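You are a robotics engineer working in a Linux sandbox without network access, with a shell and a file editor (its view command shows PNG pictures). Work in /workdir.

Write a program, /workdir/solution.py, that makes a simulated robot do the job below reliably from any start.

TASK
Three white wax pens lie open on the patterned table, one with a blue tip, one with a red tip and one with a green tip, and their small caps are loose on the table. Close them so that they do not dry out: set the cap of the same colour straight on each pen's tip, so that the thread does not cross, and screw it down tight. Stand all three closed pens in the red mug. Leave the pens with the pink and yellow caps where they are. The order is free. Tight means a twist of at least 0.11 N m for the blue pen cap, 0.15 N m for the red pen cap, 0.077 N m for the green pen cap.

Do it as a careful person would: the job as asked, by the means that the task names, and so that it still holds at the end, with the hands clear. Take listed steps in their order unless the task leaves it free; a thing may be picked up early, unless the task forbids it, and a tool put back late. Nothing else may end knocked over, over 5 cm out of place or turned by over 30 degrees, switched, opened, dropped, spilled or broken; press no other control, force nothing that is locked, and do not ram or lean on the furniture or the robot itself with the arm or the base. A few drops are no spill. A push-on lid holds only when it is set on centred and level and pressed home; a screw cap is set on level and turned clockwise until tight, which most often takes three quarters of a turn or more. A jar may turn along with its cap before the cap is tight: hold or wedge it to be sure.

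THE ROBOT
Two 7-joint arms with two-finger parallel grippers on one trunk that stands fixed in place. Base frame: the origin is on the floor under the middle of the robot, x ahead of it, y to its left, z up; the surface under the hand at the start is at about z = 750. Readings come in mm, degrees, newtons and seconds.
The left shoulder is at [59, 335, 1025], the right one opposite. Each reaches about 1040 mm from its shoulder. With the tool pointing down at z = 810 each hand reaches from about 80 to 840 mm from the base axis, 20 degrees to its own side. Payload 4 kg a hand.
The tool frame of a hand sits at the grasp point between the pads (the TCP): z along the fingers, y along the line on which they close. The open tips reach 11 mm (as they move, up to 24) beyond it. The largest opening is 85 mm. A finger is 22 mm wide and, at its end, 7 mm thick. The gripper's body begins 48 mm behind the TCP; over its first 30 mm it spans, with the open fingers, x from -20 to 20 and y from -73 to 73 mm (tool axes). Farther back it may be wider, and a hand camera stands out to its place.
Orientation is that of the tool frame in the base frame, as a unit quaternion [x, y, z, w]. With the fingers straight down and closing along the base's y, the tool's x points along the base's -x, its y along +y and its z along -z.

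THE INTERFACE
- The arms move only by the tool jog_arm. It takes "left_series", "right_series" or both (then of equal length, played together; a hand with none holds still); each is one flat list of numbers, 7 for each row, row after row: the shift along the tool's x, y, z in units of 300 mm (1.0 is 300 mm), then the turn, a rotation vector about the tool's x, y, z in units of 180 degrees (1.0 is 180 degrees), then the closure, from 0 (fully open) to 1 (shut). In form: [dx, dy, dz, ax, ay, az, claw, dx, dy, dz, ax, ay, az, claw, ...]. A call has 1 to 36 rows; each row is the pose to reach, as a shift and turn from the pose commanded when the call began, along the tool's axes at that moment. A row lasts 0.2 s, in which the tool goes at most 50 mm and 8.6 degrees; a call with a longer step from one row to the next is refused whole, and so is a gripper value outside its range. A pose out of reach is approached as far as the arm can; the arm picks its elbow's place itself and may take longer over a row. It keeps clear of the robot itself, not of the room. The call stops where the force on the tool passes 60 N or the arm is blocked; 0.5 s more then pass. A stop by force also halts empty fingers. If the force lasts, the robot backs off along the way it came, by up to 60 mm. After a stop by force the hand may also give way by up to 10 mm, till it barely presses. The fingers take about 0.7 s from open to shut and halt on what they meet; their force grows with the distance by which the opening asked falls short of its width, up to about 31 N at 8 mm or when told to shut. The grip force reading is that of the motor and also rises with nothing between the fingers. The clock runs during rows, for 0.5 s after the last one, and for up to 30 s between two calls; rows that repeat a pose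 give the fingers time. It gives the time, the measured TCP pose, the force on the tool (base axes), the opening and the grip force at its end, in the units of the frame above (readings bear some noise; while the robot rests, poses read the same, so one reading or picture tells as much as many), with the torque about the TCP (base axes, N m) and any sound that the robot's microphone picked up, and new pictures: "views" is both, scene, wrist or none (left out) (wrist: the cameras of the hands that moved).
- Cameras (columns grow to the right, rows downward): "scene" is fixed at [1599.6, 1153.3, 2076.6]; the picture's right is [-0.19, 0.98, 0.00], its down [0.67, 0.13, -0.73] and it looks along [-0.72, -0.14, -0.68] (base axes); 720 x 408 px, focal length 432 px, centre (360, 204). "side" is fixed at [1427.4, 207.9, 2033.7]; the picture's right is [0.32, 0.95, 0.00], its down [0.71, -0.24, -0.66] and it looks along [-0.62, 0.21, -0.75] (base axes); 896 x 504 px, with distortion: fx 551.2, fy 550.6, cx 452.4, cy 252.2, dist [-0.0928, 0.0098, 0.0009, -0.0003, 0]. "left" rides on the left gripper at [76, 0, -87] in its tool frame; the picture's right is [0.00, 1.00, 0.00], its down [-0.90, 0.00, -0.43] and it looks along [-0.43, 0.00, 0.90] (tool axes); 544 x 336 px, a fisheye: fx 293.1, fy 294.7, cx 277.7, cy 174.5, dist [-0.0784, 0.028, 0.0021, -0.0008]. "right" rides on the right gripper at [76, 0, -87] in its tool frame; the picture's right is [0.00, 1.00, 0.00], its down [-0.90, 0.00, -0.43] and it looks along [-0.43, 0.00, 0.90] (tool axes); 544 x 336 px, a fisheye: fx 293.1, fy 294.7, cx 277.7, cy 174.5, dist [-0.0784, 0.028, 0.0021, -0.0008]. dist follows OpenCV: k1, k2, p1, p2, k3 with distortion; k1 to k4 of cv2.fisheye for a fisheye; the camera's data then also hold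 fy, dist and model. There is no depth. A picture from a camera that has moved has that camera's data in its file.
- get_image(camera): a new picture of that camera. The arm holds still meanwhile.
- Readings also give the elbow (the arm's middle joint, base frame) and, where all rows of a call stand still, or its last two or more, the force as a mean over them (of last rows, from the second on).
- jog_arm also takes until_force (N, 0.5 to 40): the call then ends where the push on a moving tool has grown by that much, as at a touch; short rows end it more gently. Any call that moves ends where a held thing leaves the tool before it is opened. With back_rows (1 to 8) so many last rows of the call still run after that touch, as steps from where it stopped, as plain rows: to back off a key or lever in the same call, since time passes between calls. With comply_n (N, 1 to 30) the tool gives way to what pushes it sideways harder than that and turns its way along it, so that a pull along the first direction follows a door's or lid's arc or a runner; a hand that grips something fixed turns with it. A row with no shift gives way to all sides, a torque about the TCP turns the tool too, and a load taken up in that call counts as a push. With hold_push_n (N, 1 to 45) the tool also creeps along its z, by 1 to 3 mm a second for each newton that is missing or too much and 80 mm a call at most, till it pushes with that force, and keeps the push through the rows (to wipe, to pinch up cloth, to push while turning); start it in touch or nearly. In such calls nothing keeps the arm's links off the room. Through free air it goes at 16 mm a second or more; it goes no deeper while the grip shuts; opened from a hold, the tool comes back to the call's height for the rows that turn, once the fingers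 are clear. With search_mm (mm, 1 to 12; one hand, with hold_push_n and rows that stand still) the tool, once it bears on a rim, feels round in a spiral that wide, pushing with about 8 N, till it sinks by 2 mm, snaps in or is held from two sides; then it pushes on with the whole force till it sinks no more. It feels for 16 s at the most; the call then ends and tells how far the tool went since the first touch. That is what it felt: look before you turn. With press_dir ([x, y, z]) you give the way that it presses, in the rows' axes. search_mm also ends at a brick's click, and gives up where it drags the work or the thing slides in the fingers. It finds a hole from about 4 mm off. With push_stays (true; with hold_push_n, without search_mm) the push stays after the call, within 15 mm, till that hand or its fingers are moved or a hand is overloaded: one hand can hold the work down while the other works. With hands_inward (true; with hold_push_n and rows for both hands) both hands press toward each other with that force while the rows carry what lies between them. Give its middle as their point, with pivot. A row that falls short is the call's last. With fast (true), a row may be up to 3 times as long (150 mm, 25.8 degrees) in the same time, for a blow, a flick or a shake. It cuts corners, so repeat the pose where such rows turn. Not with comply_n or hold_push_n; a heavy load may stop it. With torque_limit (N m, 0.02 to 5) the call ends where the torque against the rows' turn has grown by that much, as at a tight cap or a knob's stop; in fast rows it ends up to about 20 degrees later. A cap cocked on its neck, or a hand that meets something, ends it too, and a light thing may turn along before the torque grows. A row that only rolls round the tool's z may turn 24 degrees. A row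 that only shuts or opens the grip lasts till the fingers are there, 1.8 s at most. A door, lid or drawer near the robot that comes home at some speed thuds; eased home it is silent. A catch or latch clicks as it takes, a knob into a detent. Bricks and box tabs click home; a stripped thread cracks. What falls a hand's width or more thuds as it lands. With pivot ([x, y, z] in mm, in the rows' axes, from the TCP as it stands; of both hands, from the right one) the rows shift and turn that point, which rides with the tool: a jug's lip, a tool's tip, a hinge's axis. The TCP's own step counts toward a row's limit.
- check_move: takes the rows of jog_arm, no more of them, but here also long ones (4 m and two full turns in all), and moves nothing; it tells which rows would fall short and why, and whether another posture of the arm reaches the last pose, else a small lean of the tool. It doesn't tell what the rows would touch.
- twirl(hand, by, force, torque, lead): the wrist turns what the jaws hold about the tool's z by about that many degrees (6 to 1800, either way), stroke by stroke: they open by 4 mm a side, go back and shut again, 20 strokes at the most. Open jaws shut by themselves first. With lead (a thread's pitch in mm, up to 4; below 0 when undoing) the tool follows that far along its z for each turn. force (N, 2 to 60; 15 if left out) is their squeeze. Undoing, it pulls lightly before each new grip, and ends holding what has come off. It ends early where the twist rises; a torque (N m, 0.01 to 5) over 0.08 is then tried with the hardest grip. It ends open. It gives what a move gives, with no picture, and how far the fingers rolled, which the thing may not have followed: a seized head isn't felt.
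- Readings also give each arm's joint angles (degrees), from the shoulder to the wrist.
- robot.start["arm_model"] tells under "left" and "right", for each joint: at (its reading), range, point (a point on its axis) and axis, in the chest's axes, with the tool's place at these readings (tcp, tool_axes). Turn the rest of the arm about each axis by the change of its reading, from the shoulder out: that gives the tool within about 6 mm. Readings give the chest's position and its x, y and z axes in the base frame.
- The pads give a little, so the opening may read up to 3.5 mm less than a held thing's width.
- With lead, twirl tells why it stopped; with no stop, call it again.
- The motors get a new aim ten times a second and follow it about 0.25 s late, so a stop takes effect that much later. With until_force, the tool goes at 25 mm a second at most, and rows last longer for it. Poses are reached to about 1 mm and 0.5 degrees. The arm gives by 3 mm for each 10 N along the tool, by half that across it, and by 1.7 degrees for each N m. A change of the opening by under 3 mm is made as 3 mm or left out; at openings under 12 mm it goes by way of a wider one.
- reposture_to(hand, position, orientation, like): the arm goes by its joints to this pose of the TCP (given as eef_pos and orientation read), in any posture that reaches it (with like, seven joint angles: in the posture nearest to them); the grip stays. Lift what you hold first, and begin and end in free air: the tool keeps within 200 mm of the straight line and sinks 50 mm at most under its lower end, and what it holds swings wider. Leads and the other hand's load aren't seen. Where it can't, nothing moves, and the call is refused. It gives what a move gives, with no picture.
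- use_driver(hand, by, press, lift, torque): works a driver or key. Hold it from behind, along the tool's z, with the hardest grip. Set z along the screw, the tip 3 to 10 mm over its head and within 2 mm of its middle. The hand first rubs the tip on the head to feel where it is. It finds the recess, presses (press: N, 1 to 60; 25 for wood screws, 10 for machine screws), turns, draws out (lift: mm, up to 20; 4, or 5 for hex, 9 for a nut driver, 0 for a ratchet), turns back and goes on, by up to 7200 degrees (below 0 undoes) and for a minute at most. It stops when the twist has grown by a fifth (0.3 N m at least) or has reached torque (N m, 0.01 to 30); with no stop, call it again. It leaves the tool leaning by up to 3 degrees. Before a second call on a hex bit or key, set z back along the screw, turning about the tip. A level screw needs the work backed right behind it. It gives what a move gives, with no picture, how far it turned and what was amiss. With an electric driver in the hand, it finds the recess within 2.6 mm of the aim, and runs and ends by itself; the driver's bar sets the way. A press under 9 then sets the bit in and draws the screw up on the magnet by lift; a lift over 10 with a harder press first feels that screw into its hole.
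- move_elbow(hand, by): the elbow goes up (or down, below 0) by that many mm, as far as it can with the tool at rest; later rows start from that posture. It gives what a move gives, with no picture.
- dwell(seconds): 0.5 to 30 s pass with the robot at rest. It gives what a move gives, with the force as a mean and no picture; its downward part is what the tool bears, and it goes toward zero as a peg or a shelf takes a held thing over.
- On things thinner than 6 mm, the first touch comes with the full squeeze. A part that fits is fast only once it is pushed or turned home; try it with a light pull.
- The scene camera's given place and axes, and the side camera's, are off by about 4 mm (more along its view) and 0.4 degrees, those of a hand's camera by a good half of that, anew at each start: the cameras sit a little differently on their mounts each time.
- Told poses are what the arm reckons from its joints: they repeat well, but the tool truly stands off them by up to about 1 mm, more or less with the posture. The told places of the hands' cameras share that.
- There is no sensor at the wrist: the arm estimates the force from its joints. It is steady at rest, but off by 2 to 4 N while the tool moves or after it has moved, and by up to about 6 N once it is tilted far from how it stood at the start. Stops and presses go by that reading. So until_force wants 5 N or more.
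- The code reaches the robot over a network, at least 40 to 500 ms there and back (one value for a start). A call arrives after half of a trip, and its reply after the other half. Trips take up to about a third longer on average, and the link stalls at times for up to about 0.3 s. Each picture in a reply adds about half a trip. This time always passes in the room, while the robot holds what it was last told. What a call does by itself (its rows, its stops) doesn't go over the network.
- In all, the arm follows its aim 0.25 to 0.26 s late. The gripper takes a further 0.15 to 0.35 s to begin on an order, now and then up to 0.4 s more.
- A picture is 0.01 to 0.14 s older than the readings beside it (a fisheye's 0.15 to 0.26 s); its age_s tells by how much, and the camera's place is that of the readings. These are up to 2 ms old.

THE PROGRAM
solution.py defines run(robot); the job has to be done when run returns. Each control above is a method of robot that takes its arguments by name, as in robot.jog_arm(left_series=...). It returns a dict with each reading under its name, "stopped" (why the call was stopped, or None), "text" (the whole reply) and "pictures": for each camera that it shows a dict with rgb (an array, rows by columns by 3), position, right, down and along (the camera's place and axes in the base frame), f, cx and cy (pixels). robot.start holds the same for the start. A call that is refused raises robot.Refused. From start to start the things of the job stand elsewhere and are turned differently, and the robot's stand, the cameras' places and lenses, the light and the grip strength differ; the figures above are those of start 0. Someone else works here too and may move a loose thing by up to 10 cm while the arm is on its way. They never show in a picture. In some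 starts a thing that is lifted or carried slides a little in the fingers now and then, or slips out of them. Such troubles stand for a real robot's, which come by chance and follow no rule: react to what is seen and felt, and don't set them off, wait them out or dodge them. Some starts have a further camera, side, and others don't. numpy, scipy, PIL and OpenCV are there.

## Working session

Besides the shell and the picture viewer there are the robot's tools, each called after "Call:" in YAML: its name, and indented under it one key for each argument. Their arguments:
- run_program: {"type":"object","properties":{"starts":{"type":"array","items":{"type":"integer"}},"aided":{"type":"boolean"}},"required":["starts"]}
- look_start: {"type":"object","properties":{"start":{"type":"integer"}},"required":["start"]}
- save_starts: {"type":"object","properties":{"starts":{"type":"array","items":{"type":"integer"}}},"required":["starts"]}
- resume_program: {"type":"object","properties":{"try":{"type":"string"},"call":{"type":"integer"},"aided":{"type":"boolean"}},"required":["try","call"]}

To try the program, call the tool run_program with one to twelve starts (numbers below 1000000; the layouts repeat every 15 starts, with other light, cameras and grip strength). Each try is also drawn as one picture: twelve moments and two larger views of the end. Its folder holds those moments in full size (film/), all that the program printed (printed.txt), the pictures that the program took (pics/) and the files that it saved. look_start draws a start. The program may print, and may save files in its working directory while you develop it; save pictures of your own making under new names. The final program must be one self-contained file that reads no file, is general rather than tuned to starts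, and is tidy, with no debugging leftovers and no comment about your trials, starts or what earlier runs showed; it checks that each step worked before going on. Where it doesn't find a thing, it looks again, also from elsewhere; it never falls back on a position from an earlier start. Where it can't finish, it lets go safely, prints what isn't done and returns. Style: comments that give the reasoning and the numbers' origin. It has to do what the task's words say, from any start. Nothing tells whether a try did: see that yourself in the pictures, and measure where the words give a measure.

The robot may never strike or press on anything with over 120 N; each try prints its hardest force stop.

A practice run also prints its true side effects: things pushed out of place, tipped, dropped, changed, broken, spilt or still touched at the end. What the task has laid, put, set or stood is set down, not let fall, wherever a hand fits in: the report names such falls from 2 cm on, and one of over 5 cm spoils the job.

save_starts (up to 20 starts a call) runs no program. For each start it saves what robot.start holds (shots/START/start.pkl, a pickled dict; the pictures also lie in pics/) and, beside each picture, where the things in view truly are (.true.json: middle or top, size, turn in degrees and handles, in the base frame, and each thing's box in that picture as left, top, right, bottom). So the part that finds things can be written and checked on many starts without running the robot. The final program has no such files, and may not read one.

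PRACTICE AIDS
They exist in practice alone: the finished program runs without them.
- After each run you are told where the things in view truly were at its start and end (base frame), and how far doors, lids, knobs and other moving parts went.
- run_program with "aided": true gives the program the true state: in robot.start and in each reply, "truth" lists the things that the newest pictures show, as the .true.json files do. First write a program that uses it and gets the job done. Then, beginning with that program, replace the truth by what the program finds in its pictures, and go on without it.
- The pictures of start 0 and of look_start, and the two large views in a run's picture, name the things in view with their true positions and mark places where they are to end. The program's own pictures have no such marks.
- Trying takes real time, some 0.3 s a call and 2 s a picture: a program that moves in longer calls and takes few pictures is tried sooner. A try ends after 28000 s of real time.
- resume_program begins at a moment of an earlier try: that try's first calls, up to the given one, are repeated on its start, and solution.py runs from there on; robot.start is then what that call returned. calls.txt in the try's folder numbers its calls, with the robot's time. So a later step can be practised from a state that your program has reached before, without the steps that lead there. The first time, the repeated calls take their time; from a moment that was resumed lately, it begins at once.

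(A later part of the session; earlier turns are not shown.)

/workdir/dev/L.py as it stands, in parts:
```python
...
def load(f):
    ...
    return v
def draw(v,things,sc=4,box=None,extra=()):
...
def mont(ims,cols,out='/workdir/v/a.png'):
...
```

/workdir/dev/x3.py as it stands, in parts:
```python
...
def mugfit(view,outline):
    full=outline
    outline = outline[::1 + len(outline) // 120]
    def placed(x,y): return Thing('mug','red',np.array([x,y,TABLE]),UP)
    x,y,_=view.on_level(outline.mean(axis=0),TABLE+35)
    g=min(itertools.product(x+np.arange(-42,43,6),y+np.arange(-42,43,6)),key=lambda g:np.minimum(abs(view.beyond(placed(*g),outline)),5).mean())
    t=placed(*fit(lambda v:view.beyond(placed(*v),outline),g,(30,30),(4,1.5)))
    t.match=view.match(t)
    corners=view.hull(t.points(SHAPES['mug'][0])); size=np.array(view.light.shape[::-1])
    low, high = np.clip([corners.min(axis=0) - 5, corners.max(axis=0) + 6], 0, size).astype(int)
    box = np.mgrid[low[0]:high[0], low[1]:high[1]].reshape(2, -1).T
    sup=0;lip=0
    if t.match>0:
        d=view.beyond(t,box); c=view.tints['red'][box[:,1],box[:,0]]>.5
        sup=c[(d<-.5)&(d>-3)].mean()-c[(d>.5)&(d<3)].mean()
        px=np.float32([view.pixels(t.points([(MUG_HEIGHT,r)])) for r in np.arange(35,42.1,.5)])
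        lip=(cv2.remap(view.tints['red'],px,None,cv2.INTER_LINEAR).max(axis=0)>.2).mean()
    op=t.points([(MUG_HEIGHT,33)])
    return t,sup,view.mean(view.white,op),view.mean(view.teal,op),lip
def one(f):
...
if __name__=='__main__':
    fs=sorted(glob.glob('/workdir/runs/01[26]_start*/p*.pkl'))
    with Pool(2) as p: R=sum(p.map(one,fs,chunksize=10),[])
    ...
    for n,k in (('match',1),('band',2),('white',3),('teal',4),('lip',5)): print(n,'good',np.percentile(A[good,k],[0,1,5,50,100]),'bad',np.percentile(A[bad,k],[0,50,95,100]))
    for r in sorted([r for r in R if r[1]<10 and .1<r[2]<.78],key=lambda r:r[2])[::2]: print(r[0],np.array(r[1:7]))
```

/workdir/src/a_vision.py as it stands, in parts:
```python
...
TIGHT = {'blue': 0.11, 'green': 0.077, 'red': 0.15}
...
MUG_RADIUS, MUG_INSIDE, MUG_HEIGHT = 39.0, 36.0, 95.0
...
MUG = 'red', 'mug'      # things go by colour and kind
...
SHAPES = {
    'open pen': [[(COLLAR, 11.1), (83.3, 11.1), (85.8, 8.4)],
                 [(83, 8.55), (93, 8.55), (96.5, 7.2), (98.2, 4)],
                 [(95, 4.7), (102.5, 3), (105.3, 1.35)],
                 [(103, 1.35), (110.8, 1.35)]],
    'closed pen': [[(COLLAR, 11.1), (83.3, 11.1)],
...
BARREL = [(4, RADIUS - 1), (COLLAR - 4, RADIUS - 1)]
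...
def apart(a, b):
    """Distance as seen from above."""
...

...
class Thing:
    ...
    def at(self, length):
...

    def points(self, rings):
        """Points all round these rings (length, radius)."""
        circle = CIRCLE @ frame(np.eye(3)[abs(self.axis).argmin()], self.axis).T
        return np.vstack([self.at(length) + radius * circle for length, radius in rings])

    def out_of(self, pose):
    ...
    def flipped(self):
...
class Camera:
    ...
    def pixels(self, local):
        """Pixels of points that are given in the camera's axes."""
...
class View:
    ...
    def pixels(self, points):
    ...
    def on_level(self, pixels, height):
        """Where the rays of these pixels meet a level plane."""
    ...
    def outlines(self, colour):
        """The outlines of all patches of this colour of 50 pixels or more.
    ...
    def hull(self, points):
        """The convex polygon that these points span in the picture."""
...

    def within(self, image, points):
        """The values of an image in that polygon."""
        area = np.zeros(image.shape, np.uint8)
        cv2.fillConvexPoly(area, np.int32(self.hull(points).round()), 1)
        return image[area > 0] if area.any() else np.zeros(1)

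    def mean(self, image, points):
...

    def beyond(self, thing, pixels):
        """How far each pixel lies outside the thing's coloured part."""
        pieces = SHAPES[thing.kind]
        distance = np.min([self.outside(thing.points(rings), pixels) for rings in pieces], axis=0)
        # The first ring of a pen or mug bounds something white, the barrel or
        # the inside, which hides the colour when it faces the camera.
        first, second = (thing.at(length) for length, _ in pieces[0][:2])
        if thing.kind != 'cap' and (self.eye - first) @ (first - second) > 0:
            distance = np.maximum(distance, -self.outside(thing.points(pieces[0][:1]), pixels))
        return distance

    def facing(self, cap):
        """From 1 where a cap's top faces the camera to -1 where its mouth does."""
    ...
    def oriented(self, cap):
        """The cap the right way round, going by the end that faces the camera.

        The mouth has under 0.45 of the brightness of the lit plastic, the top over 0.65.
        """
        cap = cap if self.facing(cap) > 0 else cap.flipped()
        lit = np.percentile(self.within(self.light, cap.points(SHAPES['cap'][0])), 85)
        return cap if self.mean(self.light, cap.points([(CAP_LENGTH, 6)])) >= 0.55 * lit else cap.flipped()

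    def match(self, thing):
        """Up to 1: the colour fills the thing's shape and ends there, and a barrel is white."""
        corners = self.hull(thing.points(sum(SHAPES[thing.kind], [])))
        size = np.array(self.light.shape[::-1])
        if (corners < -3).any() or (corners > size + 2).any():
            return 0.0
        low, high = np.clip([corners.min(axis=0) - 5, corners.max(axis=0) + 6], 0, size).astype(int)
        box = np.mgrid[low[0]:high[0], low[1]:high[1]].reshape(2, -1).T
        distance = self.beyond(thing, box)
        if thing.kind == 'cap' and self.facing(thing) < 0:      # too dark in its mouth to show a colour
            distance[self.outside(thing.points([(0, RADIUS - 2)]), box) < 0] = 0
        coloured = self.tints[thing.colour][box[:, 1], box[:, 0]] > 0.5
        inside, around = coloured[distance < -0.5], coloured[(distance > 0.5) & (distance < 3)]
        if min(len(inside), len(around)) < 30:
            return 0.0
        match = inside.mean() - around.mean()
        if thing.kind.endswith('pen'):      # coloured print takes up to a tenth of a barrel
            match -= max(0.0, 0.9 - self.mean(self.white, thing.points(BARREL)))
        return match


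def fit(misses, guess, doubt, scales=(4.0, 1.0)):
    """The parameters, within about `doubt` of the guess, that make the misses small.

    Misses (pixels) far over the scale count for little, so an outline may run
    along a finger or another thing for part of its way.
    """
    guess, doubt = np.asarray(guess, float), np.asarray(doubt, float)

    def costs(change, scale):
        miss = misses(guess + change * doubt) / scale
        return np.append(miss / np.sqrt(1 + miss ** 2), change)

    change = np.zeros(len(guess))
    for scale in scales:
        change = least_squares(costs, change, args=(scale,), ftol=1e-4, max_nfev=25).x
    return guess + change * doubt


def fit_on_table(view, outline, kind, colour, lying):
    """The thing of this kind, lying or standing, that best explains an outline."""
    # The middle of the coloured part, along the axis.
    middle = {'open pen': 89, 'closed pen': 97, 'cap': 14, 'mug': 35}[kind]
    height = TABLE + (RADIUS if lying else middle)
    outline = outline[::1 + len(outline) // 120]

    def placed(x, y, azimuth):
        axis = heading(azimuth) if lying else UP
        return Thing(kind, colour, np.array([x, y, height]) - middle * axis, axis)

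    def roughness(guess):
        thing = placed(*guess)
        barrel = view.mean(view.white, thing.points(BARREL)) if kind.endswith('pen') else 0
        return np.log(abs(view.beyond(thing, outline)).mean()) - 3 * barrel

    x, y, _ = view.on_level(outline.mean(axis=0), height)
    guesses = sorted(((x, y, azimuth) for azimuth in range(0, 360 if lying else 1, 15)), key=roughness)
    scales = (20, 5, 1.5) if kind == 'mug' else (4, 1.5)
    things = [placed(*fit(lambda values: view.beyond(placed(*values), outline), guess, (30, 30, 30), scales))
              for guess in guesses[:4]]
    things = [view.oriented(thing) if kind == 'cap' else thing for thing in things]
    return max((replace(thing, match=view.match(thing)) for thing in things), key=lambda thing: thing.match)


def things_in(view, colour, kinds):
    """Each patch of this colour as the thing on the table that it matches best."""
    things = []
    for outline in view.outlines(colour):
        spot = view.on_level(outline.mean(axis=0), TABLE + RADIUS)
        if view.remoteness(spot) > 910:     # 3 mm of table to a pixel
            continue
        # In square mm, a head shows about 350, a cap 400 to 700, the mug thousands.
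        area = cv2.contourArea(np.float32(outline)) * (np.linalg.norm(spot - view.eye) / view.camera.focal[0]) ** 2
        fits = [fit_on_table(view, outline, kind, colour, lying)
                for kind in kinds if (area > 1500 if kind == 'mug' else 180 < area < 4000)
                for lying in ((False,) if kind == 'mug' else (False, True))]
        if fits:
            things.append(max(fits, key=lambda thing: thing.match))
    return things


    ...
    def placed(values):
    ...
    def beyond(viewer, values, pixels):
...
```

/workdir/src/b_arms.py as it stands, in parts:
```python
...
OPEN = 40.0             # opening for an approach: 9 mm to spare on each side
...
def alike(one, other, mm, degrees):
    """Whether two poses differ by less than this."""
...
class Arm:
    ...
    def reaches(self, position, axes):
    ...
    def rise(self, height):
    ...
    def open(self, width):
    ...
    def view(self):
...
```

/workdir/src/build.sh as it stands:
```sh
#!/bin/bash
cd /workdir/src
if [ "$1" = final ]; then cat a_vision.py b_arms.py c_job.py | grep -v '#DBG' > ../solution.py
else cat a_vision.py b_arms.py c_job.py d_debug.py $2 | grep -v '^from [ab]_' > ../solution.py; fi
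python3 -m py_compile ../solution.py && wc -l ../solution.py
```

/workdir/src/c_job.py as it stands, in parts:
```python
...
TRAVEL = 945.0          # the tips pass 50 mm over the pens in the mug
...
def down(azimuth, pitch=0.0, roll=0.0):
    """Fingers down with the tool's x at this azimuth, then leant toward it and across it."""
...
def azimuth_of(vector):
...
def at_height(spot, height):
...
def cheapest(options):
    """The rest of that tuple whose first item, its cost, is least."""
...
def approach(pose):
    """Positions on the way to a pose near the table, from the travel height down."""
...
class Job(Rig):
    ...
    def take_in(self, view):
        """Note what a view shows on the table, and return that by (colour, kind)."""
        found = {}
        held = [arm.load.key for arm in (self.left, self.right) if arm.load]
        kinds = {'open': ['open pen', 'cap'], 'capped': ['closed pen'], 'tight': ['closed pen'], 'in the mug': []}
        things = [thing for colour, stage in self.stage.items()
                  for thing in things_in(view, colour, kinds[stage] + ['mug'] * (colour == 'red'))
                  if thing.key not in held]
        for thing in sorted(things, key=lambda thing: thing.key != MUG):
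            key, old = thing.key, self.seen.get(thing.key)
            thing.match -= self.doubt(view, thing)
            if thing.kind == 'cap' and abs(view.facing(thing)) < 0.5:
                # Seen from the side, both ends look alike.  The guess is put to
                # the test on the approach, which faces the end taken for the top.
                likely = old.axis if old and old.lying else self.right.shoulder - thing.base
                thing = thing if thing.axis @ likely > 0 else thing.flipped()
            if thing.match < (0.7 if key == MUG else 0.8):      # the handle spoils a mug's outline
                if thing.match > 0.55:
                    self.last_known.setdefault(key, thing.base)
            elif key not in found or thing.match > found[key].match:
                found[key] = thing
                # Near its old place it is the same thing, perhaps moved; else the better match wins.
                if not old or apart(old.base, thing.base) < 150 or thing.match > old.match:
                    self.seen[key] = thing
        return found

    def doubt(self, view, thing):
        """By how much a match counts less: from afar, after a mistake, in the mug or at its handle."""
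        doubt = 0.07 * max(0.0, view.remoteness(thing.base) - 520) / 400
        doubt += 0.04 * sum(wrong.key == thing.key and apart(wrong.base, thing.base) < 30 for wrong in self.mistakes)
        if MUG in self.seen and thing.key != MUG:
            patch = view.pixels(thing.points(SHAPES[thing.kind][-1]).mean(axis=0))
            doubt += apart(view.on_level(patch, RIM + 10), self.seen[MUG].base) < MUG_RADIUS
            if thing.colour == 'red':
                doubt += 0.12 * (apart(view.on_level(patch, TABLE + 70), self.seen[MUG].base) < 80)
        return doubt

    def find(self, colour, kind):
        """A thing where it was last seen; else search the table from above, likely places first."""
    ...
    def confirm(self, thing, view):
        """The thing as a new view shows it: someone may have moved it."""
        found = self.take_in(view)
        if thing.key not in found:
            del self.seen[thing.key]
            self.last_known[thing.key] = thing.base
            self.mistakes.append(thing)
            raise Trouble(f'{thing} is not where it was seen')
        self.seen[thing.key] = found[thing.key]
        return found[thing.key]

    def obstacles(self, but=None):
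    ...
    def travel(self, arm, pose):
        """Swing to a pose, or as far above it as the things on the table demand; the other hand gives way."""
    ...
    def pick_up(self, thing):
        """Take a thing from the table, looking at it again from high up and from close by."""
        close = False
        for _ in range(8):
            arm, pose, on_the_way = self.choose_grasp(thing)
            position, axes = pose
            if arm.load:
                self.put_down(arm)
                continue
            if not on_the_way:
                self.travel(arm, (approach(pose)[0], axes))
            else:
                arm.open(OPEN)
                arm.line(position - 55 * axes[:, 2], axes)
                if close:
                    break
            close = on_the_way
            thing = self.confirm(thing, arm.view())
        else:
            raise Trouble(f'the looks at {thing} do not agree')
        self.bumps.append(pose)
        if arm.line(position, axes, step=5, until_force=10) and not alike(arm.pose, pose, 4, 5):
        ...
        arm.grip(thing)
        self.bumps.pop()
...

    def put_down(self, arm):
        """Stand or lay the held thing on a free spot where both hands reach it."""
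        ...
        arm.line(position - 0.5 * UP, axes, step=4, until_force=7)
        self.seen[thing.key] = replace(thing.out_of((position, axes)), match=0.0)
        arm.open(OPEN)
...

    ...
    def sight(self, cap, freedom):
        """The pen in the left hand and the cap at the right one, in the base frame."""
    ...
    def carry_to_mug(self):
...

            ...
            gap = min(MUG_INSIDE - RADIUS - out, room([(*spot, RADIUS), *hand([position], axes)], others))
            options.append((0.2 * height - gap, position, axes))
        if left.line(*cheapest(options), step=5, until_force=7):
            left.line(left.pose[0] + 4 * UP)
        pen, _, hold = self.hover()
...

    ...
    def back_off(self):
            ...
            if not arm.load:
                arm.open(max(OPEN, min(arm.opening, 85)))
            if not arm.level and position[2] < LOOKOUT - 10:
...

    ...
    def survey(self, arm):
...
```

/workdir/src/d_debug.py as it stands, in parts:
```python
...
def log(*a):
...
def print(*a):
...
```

```bash
cd /workdir/dev; python3 - <<'E'
s=open('x3.py').read()
i=s.index("        px=np.float32"); j=s.index("    op=t.points")
s=s[:i]+'''        ring=t.points([(MUG_HEIGHT-12,MUG_RADIUS)]); ring=ring[np.argsort(apart(ring,view.eye))[:13]]
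        px=view.pixels(ring).round().astype(int).clip(0,size-1); lip=(view.tints['red'][px[:,1],px[:,0]]>.5).mean()
'''+s[j:]
s=s.replace("view.mean(view.teal,op)","cv2.contourArea(np.float32(full))/cv2.contourArea(cv2.convexHull(np.float32(full)))").replace("'teal'","'solid'")
s=s[:s.index("    for r in sorted")]+'''    for r in sorted([r for r in R if r[1]<10 and r[2]>.7],key=lambda r:r[6])[:8]: print(r[0],np.array(r[1:7]))
    for r in sorted([r for r in R if r[1]>10 and r[2]>.55],key=lambda r:-r[6])[:8]: print(r[0],np.array(r[1:7]))
'''
open('x3.py','w').write(s)
E
python3 x3.py
```

```text
match good [0.73 0.78 0.82 0.91 0.98] bad [0.55 0.72 0.76 0.79]
band good [0.44 0.55 0.61 0.8  0.92] bad [0.27 0.43 0.5  0.54]
white good [0.29 0.33 0.38 0.72 1.  ] bad [0.   0.26 0.71 0.87]
solid good [0.36 0.4  0.48 0.74 0.91] bad [0.87 1.   1.   1.  ]
lip good [0.46 0.46 0.91 1.   1.  ] bad [0.   0.62 0.77 0.92]
016_start2/p154 [2.8  0.82 0.66 1.   0.76 0.46]
016_start2/p256 [1.64 0.83 0.65 1.   0.78 0.46]
016_start2/p272 [2.74 0.83 0.66 1.   0.75 0.46]
016_start2/p472 [3.25 0.83 0.68 1.   0.77 0.46]
016_start2/p506 [3.27 0.82 0.66 1.   0.76 0.46]
012_start13/p026 [1.31 0.75 0.54 1.   0.85 0.62]
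012_start4/p259 [2.53 0.82 0.64 0.79 0.9  0.62]
012_start1/p026 [1.51 0.8  0.64 1.   0.86 0.69]
012_start9/p214 [450.4    0.75   0.52   0.3    0.98   0.92]
012_start1/p246 [185.35   0.63   0.44   0.27   0.98   0.77]
012_start11/p283 [433.87   0.66   0.43   0.54   0.97   0.77]
012_start2/p225 [181.15   0.62   0.42   0.26   0.97   0.77]
012_start2/p234 [180.79   0.61   0.43   0.27   0.97   0.77]
012_start2/p262 [181.23   0.63   0.43   0.25   0.98   0.77]
012_start2/p269 [182.53   0.62   0.43   0.26   0.97   0.77]
012_start11/p286 [427.77   0.66   0.42   0.58   0.98   0.69]
```

```bash
cd /workdir/dev; cat > x4.py <<'E'
from L import *
ims=[]
for a in sys.argv[1:]:
    f,col,kinds=a.split(':'); kinds=kinds.replace('_',' ').split(',')
    v=load('/workdir/runs/'+f+'.pkl')
    ts=things_in(v,col,kinds)
    print(f,[(t.kind,t.base.round().tolist(),t.axis.round(1).tolist(),round(float(t.match),2),round(float(v.mean(v.white,t.points(BARREL))),2)) for t in ts])
    ims.append(draw(v,ts,1.4,extra=v.outlines(col)))
mont(ims,2)
E
python3 x4.py 016_start2/p308:green:closed_pen 016_start2/p360:green:closed_pen 016_start2/p395:red:closed_pen 016_start2/p422:red:closed_pen
```

```text
016_start2/p308 [('closed pen', [500.0, 60.0, 750.0], [0.0, 0.0, 1.0], 0.77, 0.68)]
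016_start2/p360 [('closed pen', [500.0, 60.0, 750.0], [0.0, 0.0, 1.0], 0.87, 0.78)]
016_start2/p395 [('closed pen', [419.0, 62.0, 750.0], [0.0, 0.0, 1.0], 0.75, 0.65)]
016_start2/p422 [('closed pen', [419.0, 62.0, 750.0], [0.0, 0.0, 1.0], 0.76, 0.66)]
```

View /workdir/v/a.png

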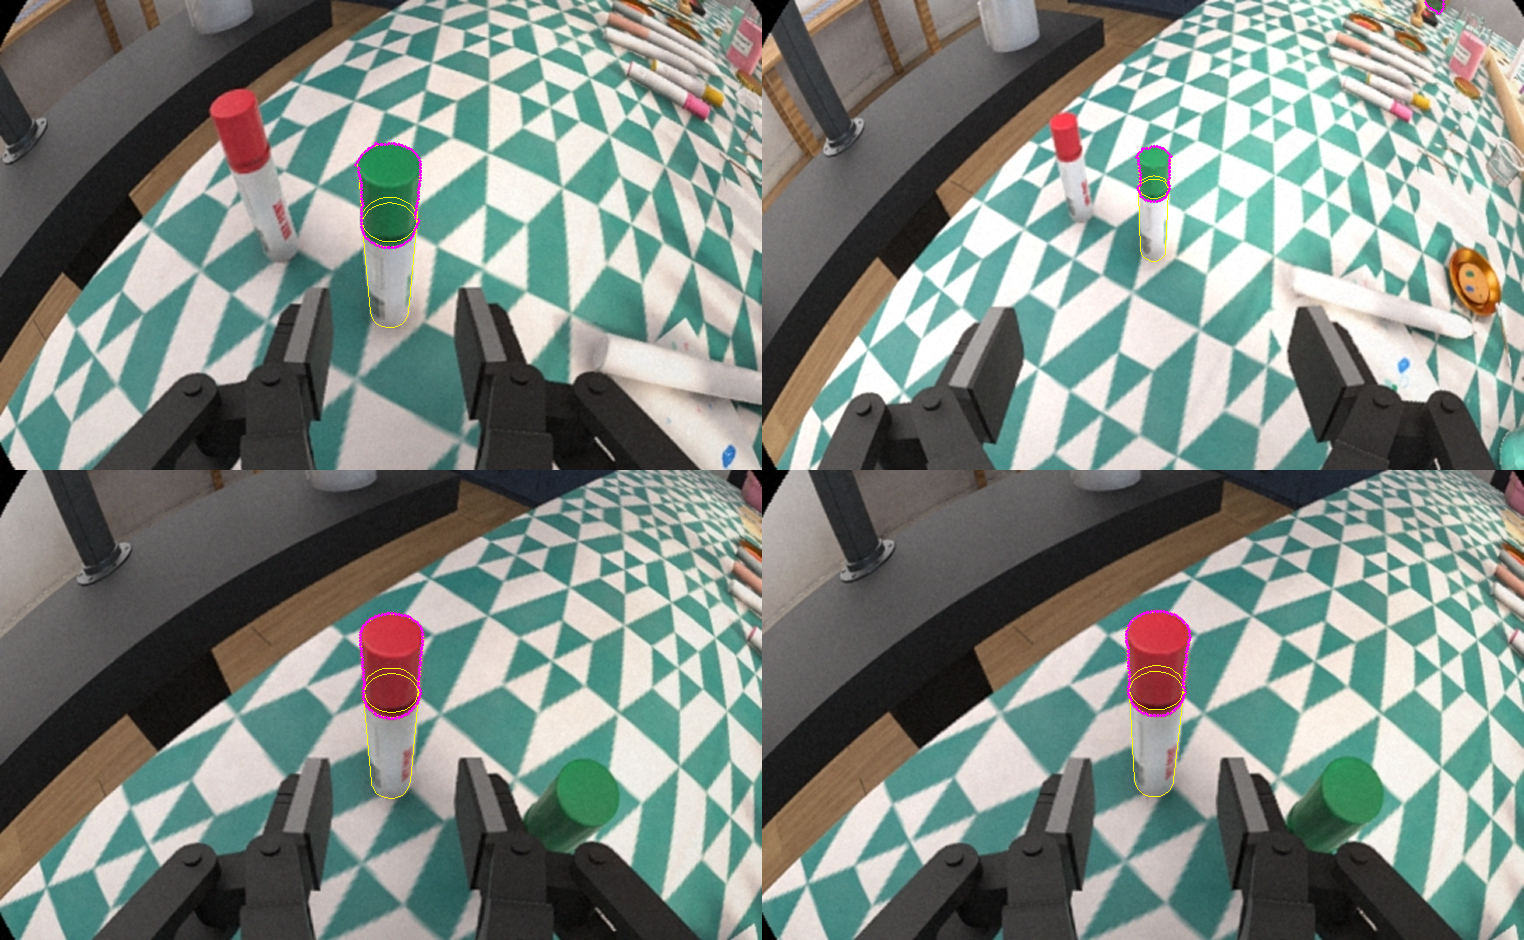

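```bash
cd /workdir/src; python3 - <<'E'
def sub(s,a,b):
    assert s.count(a)==1,(s.count(a),a)
    return s.replace(a,b)
s=open('a_vision.py').read()
i=s.index("    def within(self"); j=s.index("    def beyond(self")
s=s[:i]+'''    def area(self, points):
        """That polygon as a mask."""
        return cv2.fillConvexPoly(np.zeros(self.light.shape, np.uint8), np.int32(self.hull(points).round()), 1) > 0

    def mean(self, image, points):
        """The mean of an image over that polygon."""
        values = image[self.area(points)]
        return values.sum() / max(len(values), 1)

    def whiteness(self, pen):
        """The white share of a barrel, as far as the head leaves it in sight."""
        values = self.white[self.area(pen.points(BARREL)) & ~self.area(pen.points())]
        return values.sum() / max(len(values), 1)

'''+s[j:]
s=sub(s,'''    def points(self, rings):
        """Points all round these rings (length, radius)."""
''','''    def points(self, rings=None):
        """Points all round these rings (length, radius), or round the whole coloured part."""
        rings = rings or sum(SHAPES[self.kind], [])
''')
s=sub(s,"self.hull(thing.points(sum(SHAPES[thing.kind], [])))","self.hull(thing.points())")
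s=sub(s,"np.percentile(self.within(self.light, cap.points(SHAPES['cap'][0])), 85)","np.percentile([0, *self.light[self.area(cap.points())]], 85)")
s=sub(s,"0.9 - self.mean(self.white, thing.points(BARREL))","0.9 - self.whiteness(thing)")
i=s.index("    def roughness(guess)"); j=s.index("    things = [view.oriented")
s=s[:i]+'''    def roughness(guess):
        thing = placed(*guess)
        barrel = view.whiteness(thing) if kind.endswith('pen') else 0
        return np.log(np.minimum(abs(view.beyond(thing, outline)), 5).mean()) - 3 * barrel

    x, y, _ = view.on_level(outline.mean(axis=0), height)
    shifts = range(-42, 43, 6) if kind == 'mug' else [0]        # a handle draws the outline's middle aside
    guesses = [(x + dx, y + dy, azimuth) for dx in shifts for dy in shifts for azimuth in range(0, 1 + 359 * lying, 15)]
    things = [placed(*fit(lambda values: view.beyond(placed(*values), outline), guess, (30, 30, 30), (4, 1.5)))
              for guess in sorted(guesses, key=roughness)[:4]]
'''+s[j:]
s=sub(s,"def fit(misses, guess, doubt, scales=(4.0, 1.0)):","def fit(misses, guess, doubt, scales):")
i=s.index("        # In square mm, a head"); j=s.index("        if fits:")
s=s[:i]+'''        # In square mm, a head shows about 350, a cap 400 to 700, the mug thousands.
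        # The mug's opening takes a bite out of its patch, unlike that of a round knob.
        area, whole = (cv2.contourArea(line) * (np.linalg.norm(spot - view.eye) / view.camera.focal[0]) ** 2
                       for line in (np.float32(outline), cv2.convexHull(np.float32(outline))))
        fits = [fit_on_table(view, outline, kind, colour, lying)
                for kind in kinds if (1500 < area < 0.94 * whole if kind == 'mug' else 180 < area < 4000)
                for lying in ((False,) if kind == 'mug' else (False, True))]
'''+s[j:]
open('a_vision.py','w').write(s)

s=open('c_job.py').read()
i=s.index("        for thing in sorted(things, key=lambda thing: thing.key != MUG)"); j=s.index("    def doubt(")
s=s[:i]+'''        for thing in sorted(things, key=lambda thing: (thing.key != MUG, -thing.match)):
            key, old = thing.key, self.seen.get(thing.key)
            thing.match -= self.doubt(view, thing)
            if thing.kind == 'cap' and abs(view.facing(thing)) < 0.6:
                # Seen from the side, both ends look alike.  The guess is put to
                # the test on the approach, which faces the end taken for the top.
                likely = old.axis if old and old.lying == thing.lying else self.right.shoulder - thing.base
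                thing = thing if thing.axis @ likely > 0 else thing.flipped()
            if thing.match < (0.75 if key == MUG else 0.8):     # the handle spoils a mug's outline
                if thing.match > 0.55:
                    self.last_known.setdefault(key, thing.base)
            # Near its old place it is the same thing, perhaps moved; else the better match wins.
            elif not old or thing.match > old.match or key not in found and apart(old.base, thing.base) < 150:
                found[key] = self.seen[key] = thing
        return found

'''+s[j:]
s=sub(s,'''        found = self.take_in(view)
        if thing.key not in found:
''','''        if thing.key not in self.take_in(view):
''')
s=sub(s,'''        self.seen[thing.key] = found[thing.key]
        return found[thing.key]
''','''        return self.seen[thing.key]
''')
s=sub(s,"thing.points(SHAPES[thing.kind][-1]).mean","thing.points().mean")
s=sub(s,"replace(thing.out_of((position, axes)), match=0.0)","replace(thing.out_of((position, axes)), match=0.9)")
s=sub(s,'''            options.append((0.2 * height - gap, position, axes))
        if left.line(*cheapest(options), step=5, until_force=7):
''','''            options.append((0.2 * height - gap, position))
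        position, = cheapest(options)
        left.line(at_height(position, over[2]), axes)
        if left.line(position, axes, step=5, until_force=7):
''')
s=sub(s,"arm.open(max(OPEN, min(arm.opening, 85)))","arm.open(OPEN)")
open('c_job.py','w').write(s)
E
cat > /workdir/dev/t4.py <<'E'

# ---- practice: tumble caps and look at both ends
def _t4(self):
    right = self.right
    for arm in (self.left, right): self.survey(arm)
    for colour in TIGHT:
        cap = self.find(colour, 'cap')
        # lay it down: take at +60, put down at -30
        global grasps, setting_down
        g0, s0 = grasps, setting_down
        grasps = lambda t: [(l, p) for l, p in g0(t) if l == 60 and right.reaches(*p) and not self.left.reaches(*p)]
        self.pick_up(cap)
        grasps = g0
        setting_down = lambda load: (1, -30, False)
        self.put_down(right)
        setting_down = s0
        cap = self.seen[colour, 'cap']
        for az in (0, 180):
            for d in (170, 55):
                axes = down(azimuth_of(cap.axis) + az, -30)
                pose = cap.at(14) - (19 + d) * axes[:, 2], axes
                arm = right if right.reaches(*pose) else self.left
                if not arm.reaches(*pose): continue
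                self.travel(arm, (approach((cap.at(14) - 19 * axes[:, 2], axes))[0], axes)); arm.open(OPEN); arm.line(*pose)
                view = arm.view()
                for t in things_in(view, colour, ['cap']):
                    if apart(t.at(14), cap.at(14)) > 40: continue
                    y = t if view.facing(t) > 0 else t.flipped()
                    r = view.mean(view.light, y.points([(28, 6)])) / np.percentile(view.light[view.area(y.points())], 85)
                    print('END', colour, 'top' if az == 0 else 'mouth', d, f'facing {view.facing(t):.2f} ratio {r:.2f} match {t.match:.2f}', t.at(14) - cap.at(14))
            self.right.rise(TRAVEL); self.left.rise(TRAVEL)
Job.run = _t4
E
./build.sh debug /workdir/dev/t4.py
```

```text
1379 ../solution.py
```

Call:
run_program:
  starts: [3,7,9]
  aided: true

```text
start 3: the program crashed; ended at 111 s after 37 calls; force stops 0; side effects: none; picture: runs/017_start3/film.png
truly, at the start (base frame, mm): blue wax pen middle [799.0, 63.0, 761.0], turned 110.0 degrees; mug top [521.0, -390.0, 757.0], turned 155.0 degrees; drying block middle [67.0, 2051.0, 823.0], turned 33.0 degrees; red wax pen middle [485.0, 230.0, 761.0], turned -90.0 degrees; green wax pen middle [485.0, 30.0, 761.0], turned -90.0 degrees; red pen cap middle [460.0, 130.0, 764.0], turned -90.0 degrees; mug middle [505.0, -382.0, 797.0], turned 155.0 degrees; green pen cap middle [460.0, -70.0, 764.0], turned -90.0 degrees; sponge middle [670.0, -320.0, 766.0]; blue pen cap middle [665.0, -90.0, 764.0], turned -90.0 degrees; dial middle [670.0, -450.0, 798.0], turned to 0.0 degrees (shut 0.0, open 355.0); plain candle middle [779.0, 158.0, 761.0], turned 101.0 degrees; kitchen timer middle [670.0, -450.0, 767.0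], turned -90.0 degrees; stained paper towel middle [778.0, 87.0, 750.0], its own corners [[896.0, 75.0, 750.0], [738.0, 198.0, 750.0], [661.0, 99.0, 750.0], [819.0, -24.0, 750.0]], 100% lying open; pink wax pen middle [710.0, 500.0, 761.0], turned 84.0 degrees; pink pen cap middle [755.0, 496.0, 761.0], turned 84.0 degrees
truly, at the end (base frame, mm): blue wax pen middle [799.0, 63.0, 761.0], turned 110.0 degrees; mug top [521.0, -390.0, 757.0], turned 155.0 degrees; drying block middle [67.0, 2051.0, 823.0], turned 33.0 degrees; red wax pen middle [485.0, 230.0, 761.0], turned -90.0 degrees; green wax pen middle [485.0, 30.0, 761.0], turned -90.0 degrees; mug middle [505.0, -382.0, 797.0], turned 155.0 degrees; red pen cap middle [460.0, 130.0, 764.0], turned -90.0 degrees; green pen cap middle [460.0, -70.0, 764.0], turned -90.0 degrees; dial middle [670.0, -450.0, 798.0], turned to 0.0 degrees (shut 0.0, open 355.0); sponge middle [670.0, -320.0, 766.0]; kitchen timer middle [670.0, -450.0, 767.0], turned -90.0 degrees; blue pen cap middle [419.0, -18.0, 761.0], turned 120.0 degrees; pink wax pen middle [710.0, 500.0, 761.0], turned 84.0 degrees
truly, parts that move: dial turns from 0 (shut) to 355 (open) degrees: 0 at the start, 0 to 0 on the way, 0 at the end
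[24] END blue top 170 facing 0.71 ratio 0.73 match 0.96 [-1.4  1.  -0. ]
[29] END blue top 55 facing 0.81 ratio 0.69 match 0.97 [-1.7  1.  -0. ]
[34] END blue mouth 170 facing 0.71 ratio 1.00 match 0.98 [2.  3.8 3. ]
Traceback (most recent call last):
  File "solution.py", line 618, in call
    reply = getattr(self.robot, tool)(**arguments)
  File "solution.py", line 1303, in go
    rep = getattr(robot_, tool)(**a)
Refused: it found no way there; nothing moved

The above exception was the direct cause of the following exception:

Traceback (most recent call last):
  File "solution.py", line 1347, in run
    _run(robot)
    ~~~~^^^^^^^
  File "solution.py", line 1284, in run
    Job(robot).run()
    ~~~~~~~~~~~~~~^^
  File "solution.py", line 1371, in _t4
    self.travel(arm, (approach((cap.at(14) - 19 * axes[:, 2], axes))[0], axes)); arm.open(OPEN); arm.line(*pose)
    ~~~~~~~~~~~^^^^^^^^^^^^^^^^^^^^^^^^^^^^^^^^^^^^^^^^^^^^^^^^^^^^^^^^^^^^^^^^
  File "solution.py", line 868, in travel
    arm.swing(at_height(position, max(position[2], height)), axes)
    ~~~~~~~~~^^^^^^^^^^^^^^^^^^^^^^^^^^^^^^^^^^^^^^^^^^^^^^^^^^^^^
  File "solution.py", line 553, in swing
    reply = self.rig.call('reposture_to', hand=self.side, position=[float(value) for value in position],
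  File "solution.py", line 1323, in _dbg_call
    return _call(self, tool, **a)
  File "solution.py", line 620, in call
    raise Trouble(f'{tool} was refused: {refusal}') from refusal
<run_path>.Trouble: reposture_to was refused: it found no way there; nothing moved

start 7: the program crashed; ended at 26 s after 4 calls; force stops 0; side effects: none; picture: runs/017_start7/film.png
truly, at the start (base frame, mm): blue wax pen middle [799.0, 13.0, 761.0], turned 110.0 degrees; mug top [476.0, -366.0, 757.0], turned -65.0 degrees; drying block middle [102.0, 1991.0, 823.0], turned -77.0 degrees; red wax pen middle [485.0, 180.0, 761.0], turned -90.0 degrees; green wax pen middle [485.0, -20.0, 761.0], turned -90.0 degrees; mug middle [484.0, -382.0, 797.0], turned -65.0 degrees; red pen cap middle [460.0, 80.0, 764.0], turned -90.0 degrees; sponge middle [670.0, -370.0, 766.0]; dial middle [670.0, -500.0, 798.0], turned to 0.0 degrees (shut 0.0, open 355.0); kitchen timer middle [670.0, -500.0, 767.0], turned -90.0 degrees; green pen cap middle [460.0, -120.0, 764.0], turned -90.0 degrees; blue pen cap middle [665.0, -140.0, 764.0], turned -90.0 degrees; plain candle middle [779.0, 108.0, 761.0], turned 101.0 degrees; stained paper towel middle [778.0, 37.0, 750.0], its own corners [[896.0, 25.0, 750.0], [738.0, 148.0, 750.0], [661.0, 49.0, 750.0], [819.0, -74.0, 750.0]], 100% lying open; pink wax pen middle [710.0, 450.0, 761.0], turned 84.0 degrees; pink pen cap middle [755.0, 446.0, 761.0], turned 84.0 degrees
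truly, at the end (base frame, mm): blue wax pen middle [799.0, 13.0, 761.0], turned 110.0 degrees; mug top [476.0, -366.0, 757.0], turned -65.0 degrees; drying block middle [102.0, 1991.0, 823.0], turned -77.0 degrees; red wax pen middle [485.0, 180.0, 761.0], turned -90.0 degrees; green wax pen middle [485.0, -20.0, 761.0], turned -90.0 degrees; mug middle [484.0, -382.0, 797.0], turned -65.0 degrees; green pen cap middle [460.0, -120.0, 764.0], turned -90.0 degrees; red pen cap middle [460.0, 80.0, 764.0], turned -90.0 degrees; sponge middle [670.0, -370.0, 766.0]; dial middle [670.0, -500.0, 798.0], turned to 0.0 degrees (shut 0.0, open 355.0); kitchen timer middle [670.0, -500.0, 767.0], turned -90.0 degrees; blue pen cap middle [665.0, -140.0, 764.0], turned -90.0 degrees; pink wax pen middle [710.0, 450.0, 761.0], turned 84.0 degrees
truly, parts that move: dial turns from 0 (shut) to 355 (open) degrees: 0 at the start, 0 to 0 on the way, 0 at the end
Traceback (most recent call last):
  File "solution.py", line 1347, in run
    _run(robot)
    ~~~~^^^^^^^
  File "solution.py", line 1284, in run
    Job(robot).run()
    ~~~~~~~~~~~~~~^^
  File "solution.py", line 1359, in _t4
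    self.pick_up(cap)
    ~~~~~~~~~~~~^^^^^
  File "solution.py", line 1334, in g
    r = f(*a, **k) if static else f(self, *a, **k)
                                  ~^^^^^^^^^^^^^^^
  File "solution.py", line 902, in pick_up
    arm, pose, on_the_way = self.choose_grasp(thing)
                            ~~~~~~~~~~~~~~~~~^^^^^^^
  File "solution.py", line 895, in choose_grasp
    raise Trouble(f'{thing} is out of reach')
<run_path>.Trouble: the blue cap is out of reach

start 9: the program crashed; ended at 126 s after 49 calls; force stops 0; side effects: none; picture: runs/017_start9/film.png
truly, at the start (base frame, mm): blue wax pen middle [749.0, 63.0, 761.0], turned 110.0 degrees; mug top [396.0, -346.0, 757.0], turned 72.0 degrees; drying block middle [-63.0, 2047.0, 823.0], turned 38.0 degrees; red wax pen middle [435.0, 230.0, 761.0], turned -90.0 degrees; green wax pen middle [435.0, 30.0, 761.0], turned -90.0 degrees; red pen cap middle [410.0, 130.0, 764.0], turned -90.0 degrees; mug middle [401.0, -329.0, 797.0], turned 72.0 degrees; plain candle middle [729.0, 158.0, 761.0], turned 101.0 degrees; stained paper towel middle [728.0, 87.0, 750.0], its own corners [[846.0, 75.0, 750.0], [688.0, 198.0, 750.0], [611.0, 99.0, 750.0], [769.0, -24.0, 750.0]], 100% lying open; sponge middle [620.0, -320.0, 766.0]; green pen cap middle [410.0, -70.0, 764.0], turned -90.0 degrees; blue pen cap middle [615.0, -90.0, 764.0], turned -90.0 degrees; dial middle [620.0, -450.0, 798.0], turned to 0.0 degrees (shut 0.0, open 355.0); kitchen timer middle [620.0, -450.0, 767.0], turned -90.0 degrees; napkin scrap middle [825.0, 102.0, 750.0], its own corners [[811.0, 105.0, 750.0], [832.0, 89.0, 750.0], [839.0, 98.0, 750.0], [818.0, 115.0, 750.0]], 100% lying open;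 gold palette middle [831.0, 245.0, 756.0], turned -90.0 degrees
truly, at the end (base frame, mm): blue wax pen middle [749.0, 63.0, 761.0], turned 110.0 degrees; mug top [396.0, -346.0, 757.0], turned 72.0 degrees; drying block middle [-63.0, 2047.0, 823.0], turned 38.0 degrees; red wax pen middle [435.0, 230.0, 761.0], turned -90.0 degrees; green wax pen middle [435.0, 30.0, 761.0], turned -90.0 degrees; blue pen cap middle [503.0, 140.0, 761.0], turned 31.0 degrees; red pen cap middle [410.0, 130.0, 764.0], turned -90.0 degrees; green pen cap middle [381.0, -122.0, 761.0], turned 168.0 degrees; plain candle middle [729.0, 158.0, 761.0], turned 101.0 degrees; mug middle [401.0, -329.0, 797.0], turned 72.0 degrees; stained paper towel middle [728.0, 87.0, 750.0], its own corners [[846.0, 75.0, 750.0], [688.0, 198.0, 750.0], [611.0, 99.0, 750.0], [769.0, -24.0, 750.0]], 100% lying open; sponge middle [620.0, -320.0, 766.0]; crumpled tissue middle [823.0, 10.0, 757.0]; napkin scrap middle [825.0, 102.0, 750.0], its own corners [[811.0, 105.0, 750.0], [832.0, 89.0, 750.0], [839.0, 98.0, 750.0], [818.0, 115.0, 750.0]], 100% lying open; gold palette middle [831.0, 245.0, 756.0], turned -90.0 degrees; pink wax pen middle [660.0, 500.0, 761.0], turned 84.0 degrees
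truly, parts that move: dial turns from 0 (shut) to 355 (open) degrees: 0 at the start, 0 to 0 on the way, 0 at the end
[24] END blue top 170 facing 0.70 ratio 0.98 match 0.87 [ 3.7 -2.3  3. ]
[28] END blue top 55 facing 0.82 ratio 0.63 match 0.83 [2.4 0.5 0. ]
[34] END blue mouth 170 facing -0.72 ratio 0.30 match 0.97 [3.  0.1 0. ]
[38] END blue mouth 55 facing -0.83 ratio 0.26 match 0.98 [ 3.1 -0.2  0. ]
Traceback (most recent call last):
  File "solution.py", line 1347, in run
    _run(robot)
    ~~~~^^^^^^^
  File "solution.py", line 1284, in run
    Job(robot).run()
    ~~~~~~~~~~~~~~^^
  File "solution.py", line 1362, in _t4
    self.put_down(right)
    ~~~~~~~~~~~~~^^^^^^^
  File "solution.py", line 1334, in g
    r = f(*a, **k) if static else f(self, *a, **k)
                                  ~^^^^^^^^^^^^^^^
  File "solution.py", line 944, in put_down
    self.travel(arm, (position + 80 * UP, axes))
    ~~~~~~~~~~~^^^^^^^^^^^^^^^^^^^^^^^^^^^^^^^^^
  File "solution.py", line 868, in travel
    arm.swing(at_height(position, max(position[2], height)), axes)
    ~~~~~~~~~^^^^^^^^^^^^^^^^^^^^^^^^^^^^^^^^^^^^^^^^^^^^^^^^^^^^^
  File "solution.py", line 553, in swing
    reply = self.rig.call('reposture_to', hand=self.side, position=[float(value) for value in position],
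  File "solution.py", line 1323, in _dbg_call
    return _call(self, tool, **a)
  File "solution.py", line 629, in call
    raise Trouble(' and '.join(lost))
<run_path>.Trouble: the green cap slipped out of the right hand
```

```bash
cd /workdir/runs/017_start3; tail -32 log.txt | cut -c1-170; tail -4 calls.txt | cut -c1-400; cd /workdir/dev; python3 x4.py 017_start3/p034:blue:cap 017_start3/p029:blue:cap 017_start9/p028:blue:cap 017_start9/p038:blue:cap
```

```text
      see green open pen [486.8  28.5 761. ] axis [-1.0, 0.03, 0.0] m 0.88 ERR [ 1.8 -1.5  0. ] yaw -90.0 tilt 90
  [10] 24.7 jog_arm r [ 664.2 -153.3  800.9] op 85.2 40.5 F [ 0.9 -1.3 -1.7] [-20  72 -26  66 -39  62 124]
  [11] 28.1 jog_arm r [ 664.7 -106.3  773.8] op 85.2 40.5 F [-0.4 -1.7  0. ] [-17  75 -28  67 -41  57 125]
  [12] 29.8 jog_arm r [ 664.7 -106.3  773.9] op 85.2 22.0 F [-0.5 -1.5 -0.2] [-17  75 -28  67 -41  57 125]
  [13] 31.5 jog_arm r [ 665.2 -106.2  865.4] op 85.2 22.0 F [ 0.2 -0.5 -1.6] [-17  65 -28  69 -41  61 119]
== put_down right cpu 11 real 52
  [14] 39.4 reposture_to r [410.9 -25.1 864.6] op 85.2 22.0 F [ 1.1 -2.9 -0.8] [ 26  26 -27 128  95  20  73]
  [15] 41.0 jog_arm r [411.6 -24.1 803.2] op 85.2 22.0 F [ 0.1 -2.7 -0.7] [ 20  40 -35 130 118  32  53]
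  [16] 43.5 jog_arm r [411.2 -25.8 777.7] op 85.2 22.0 F [ 1.6 -2.3  0.5] [ 20  45 -37 131 125  38  47]
  [17] 45.2 jog_arm r [411.1 -25.8 777.7] op 85.2 40.0 F [ 0.7 -2.5 -1.4] [ 20  45 -37 131 125  38  47]
  [18] 46.8 jog_arm r [387.5 -39.4 824.9] op 85.2 40.0 F [ 2.7 -2.8 -1. ] [ 20  35 -38 135 116  32  51]
  [19] 49.0 jog_arm r [388.1 -40.1 944.8] op 85.2 40.0 F [ 0.3 -1.  -2.7] [  3  17 -54 126  62  28 106]
  [20] 52.9 reposture_to r [ 389.8 -374.6 1009.3] op 85.2 40.0 F [ 2.1 -2.1 -0.4] [-66  18 -72 106  18  69 158]
  [21] 59.1 reposture_to l [337.9 -67.3 944.7] op 85.2 40.0 F [-1.3 -0.3  0.8] [ 57  36 -26  88  44  77  52]
  [22] 61.0 jog_arm l [337.9 -67.1 944.8] op 40.5 40.0 F [-1.3 -0.2  0.7] [ 57  36 -26  88  44  77  52]
  [23] 62.3 jog_arm l [337.9 -67.5 925. ] op 40.5 40.0 F [-1.4 -1.7  0.6] [ 57  37 -26  90  45  74  50]
  [24] picture left
!! END blue top 170 facing 0.71 ratio 0.73 match 0.96 [-1.4  1.  -0. ]
  [25] 63.9 jog_arm l [339.  -67.6 945.4] op 40.5 40.0 F [-2.6  0.3  2.9] [ 57  36 -26  88  44  77  52]
  [26] 70.1 reposture_to l [ 389.8  330.6 1010.1] op 40.5 40.0 F [-1.9 -3.3  1.4] [-48  11 -56 106  10  68 159]
  [27] 74.9 reposture_to r [337.9 -67.1 945.5] op 40.5 40.0 F [ 1.5 -2.2 -2.4] [ 19   5 -35 134  46  20 117]
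  [28] 77.6 jog_arm r [387.8 -38.6 824.4] op 40.5 40.0 F [ 1.  -1.2 -1.5] [ 28  31 -25 134 120  24  46]
  [29] picture right
!! END blue top 55 facing 0.81 ratio 0.69 match 0.97 [-1.7  1.  -0. ]
  [30] 80.5 jog_arm r [387.2 -38.7 945.3] op 40.5 40.0 F [ 1.  -1.7 -0.4] [ 12  14 -41 125  51  24 116]
  [31] 84.3 reposture_to r [ 389.8 -330.2 1010.1] op 40.5 40.0 F [ 0.  -1.6  0.8] [-48  12 -56 106  10  68 159]
  [32] 96.1 reposture_to l [501.9  28.1 944.8] op 40.5 40.0 F [-1.4 -1.2  0.6] [ 12  51 -23  57  -8  90 -58]
  [33] 97.4 jog_arm l [501.5  26.7 924.5] op 40.5 40.0 F [-2.5 -2.2  0. ] [ 12  52 -23  58  -8  88 -57]
  [34] picture left
!! END blue mouth 170 facing 0.71 ratio 1.00 match 0.98 [2.  3.8 3. ]
  [35] 99.0 jog_arm l [502.2  26.3 945.6] op 40.5 40.0 F [-2.6 -2.5  1.7] [ 12  51 -23  56  -8  91 -58]
  [36] 110.9 reposture_to l [ 390.4  334.6 1010. ] op 40.5 40.0 F [-2.   0.5  1.8] [-51  12 -59 106  11  68 158]
33 97.4 s jog_arm
34 97.6 s get_image
35 99.0 s jog_arm
36 110.9 s reposture_to
017_start3/p034 [('cap', [422.0, -16.0, 750.0], [0.0, 0.0, 1.0], 0.98, 0.27)]
017_start3/p029 [('cap', [430.0, -12.0, 761.0], [-0.9, -0.5, 0.0], 0.97, 0.28)]
017_start9/p028 [('cap', [495.0, 153.0, 761.0], [0.5, -0.9, 0.0], 0.83, 0.25)]
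017_start9/p038 [('cap', [496.0, 152.0, 761.0], [0.5, -0.9, 0.0], 0.98, 0.1)]
```

View /workdir/v/a.png

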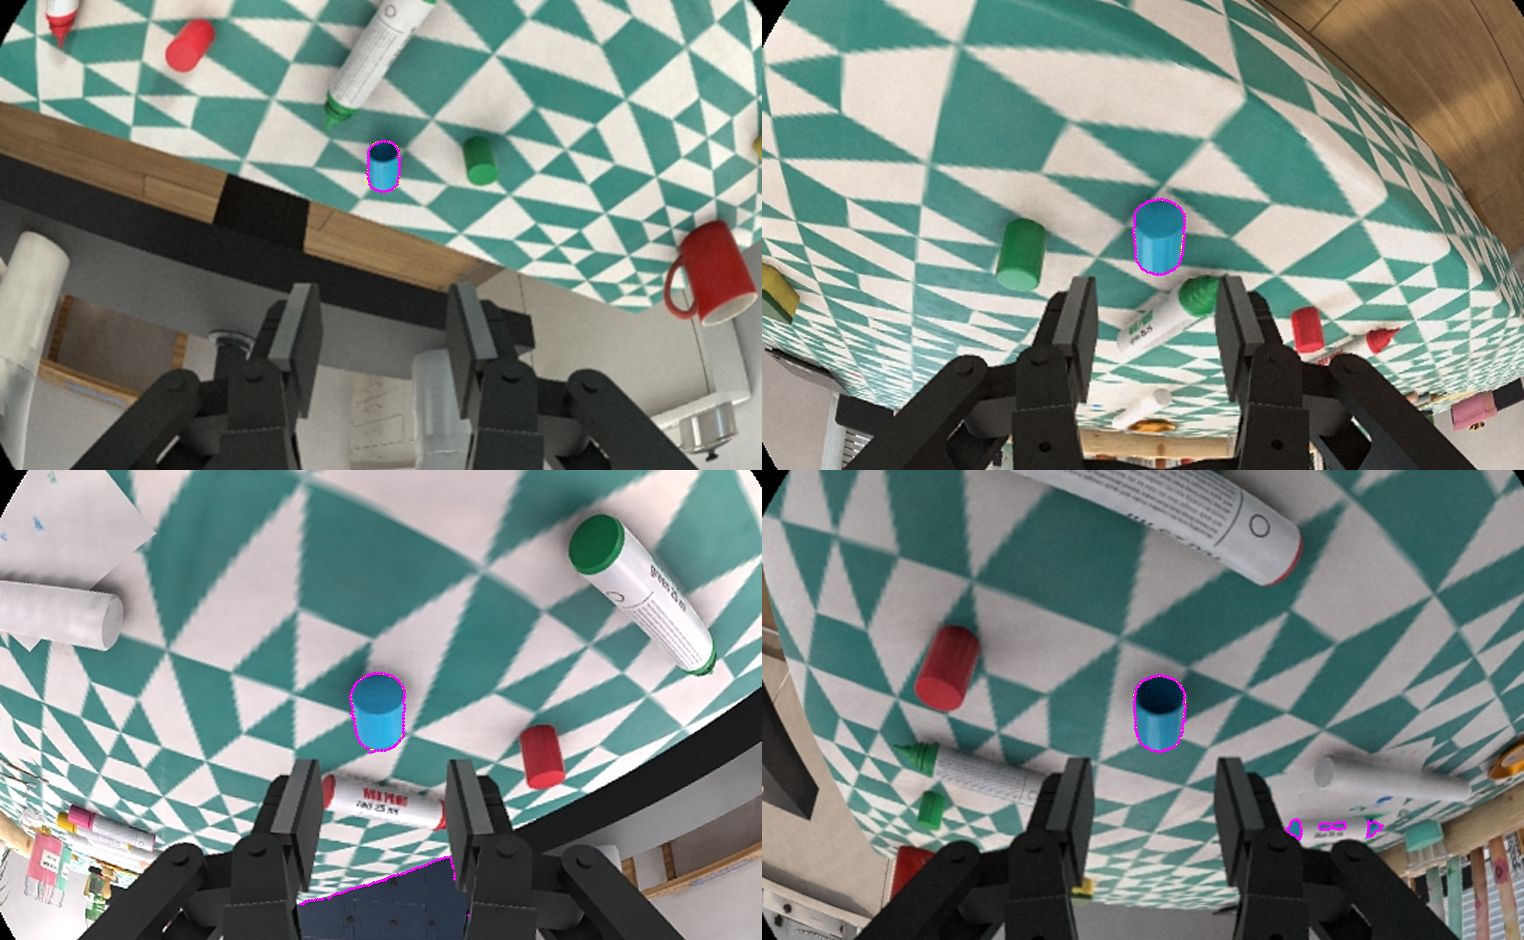

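```bash
cd /workdir/dev; cat > x5.py <<'E'
from L import *
ims=[]
for a in sys.argv[1:]:
    f,col,kinds=a.split(':'); kinds=kinds.replace('_',' ').split(',')
    v=load('/workdir/runs/'+f+'.pkl')
    t=max(things_in(v,col,kinds),key=lambda t:t.match); c=t.points().mean(0); px=v.pixels(c); rad=26*293/np.linalg.norm(v.eye-c)
    print(f,t.match,v.camera.white,v.raw[int(px[1])-12,int(px[0])],v.raw[int(px[1])+12,int(px[0])])
    ims.append(cv2.resize(draw(v,[t],8,(*px,rad)),(300,300)))
    v.raw=cv2.applyColorMap(np.uint8(np.clip(v.tints[col],0,1)*255),cv2.COLORMAP_JET)[:,:,::-1]
    ims.append(cv2.resize(draw(v,[t],8,(*px,rad)),(300,300)))
mont(ims,4)
E
python3 x5.py 017_start9/p028:blue:cap 012_start11/p109:blue:cap 012_start11/p250:blue:cap 012_start11/p224:blue:cap
```

```text
017_start9/p028 0.8316831683168316 [254.   253.   245.98] [ 31 103 137] [ 45 172 220]
012_start11/p109 0.7114333753678015 [243.   231.   213.81] [232 227 218] [203 193 183]
012_start11/p250 0.7973568281938326 [243.   231.   213.81] [ 50 149 177] [ 88 235 251]
012_start11/p224 0.813953488372093 [243.   231.   213.81] [160 179 183] [ 79 226 255]
```

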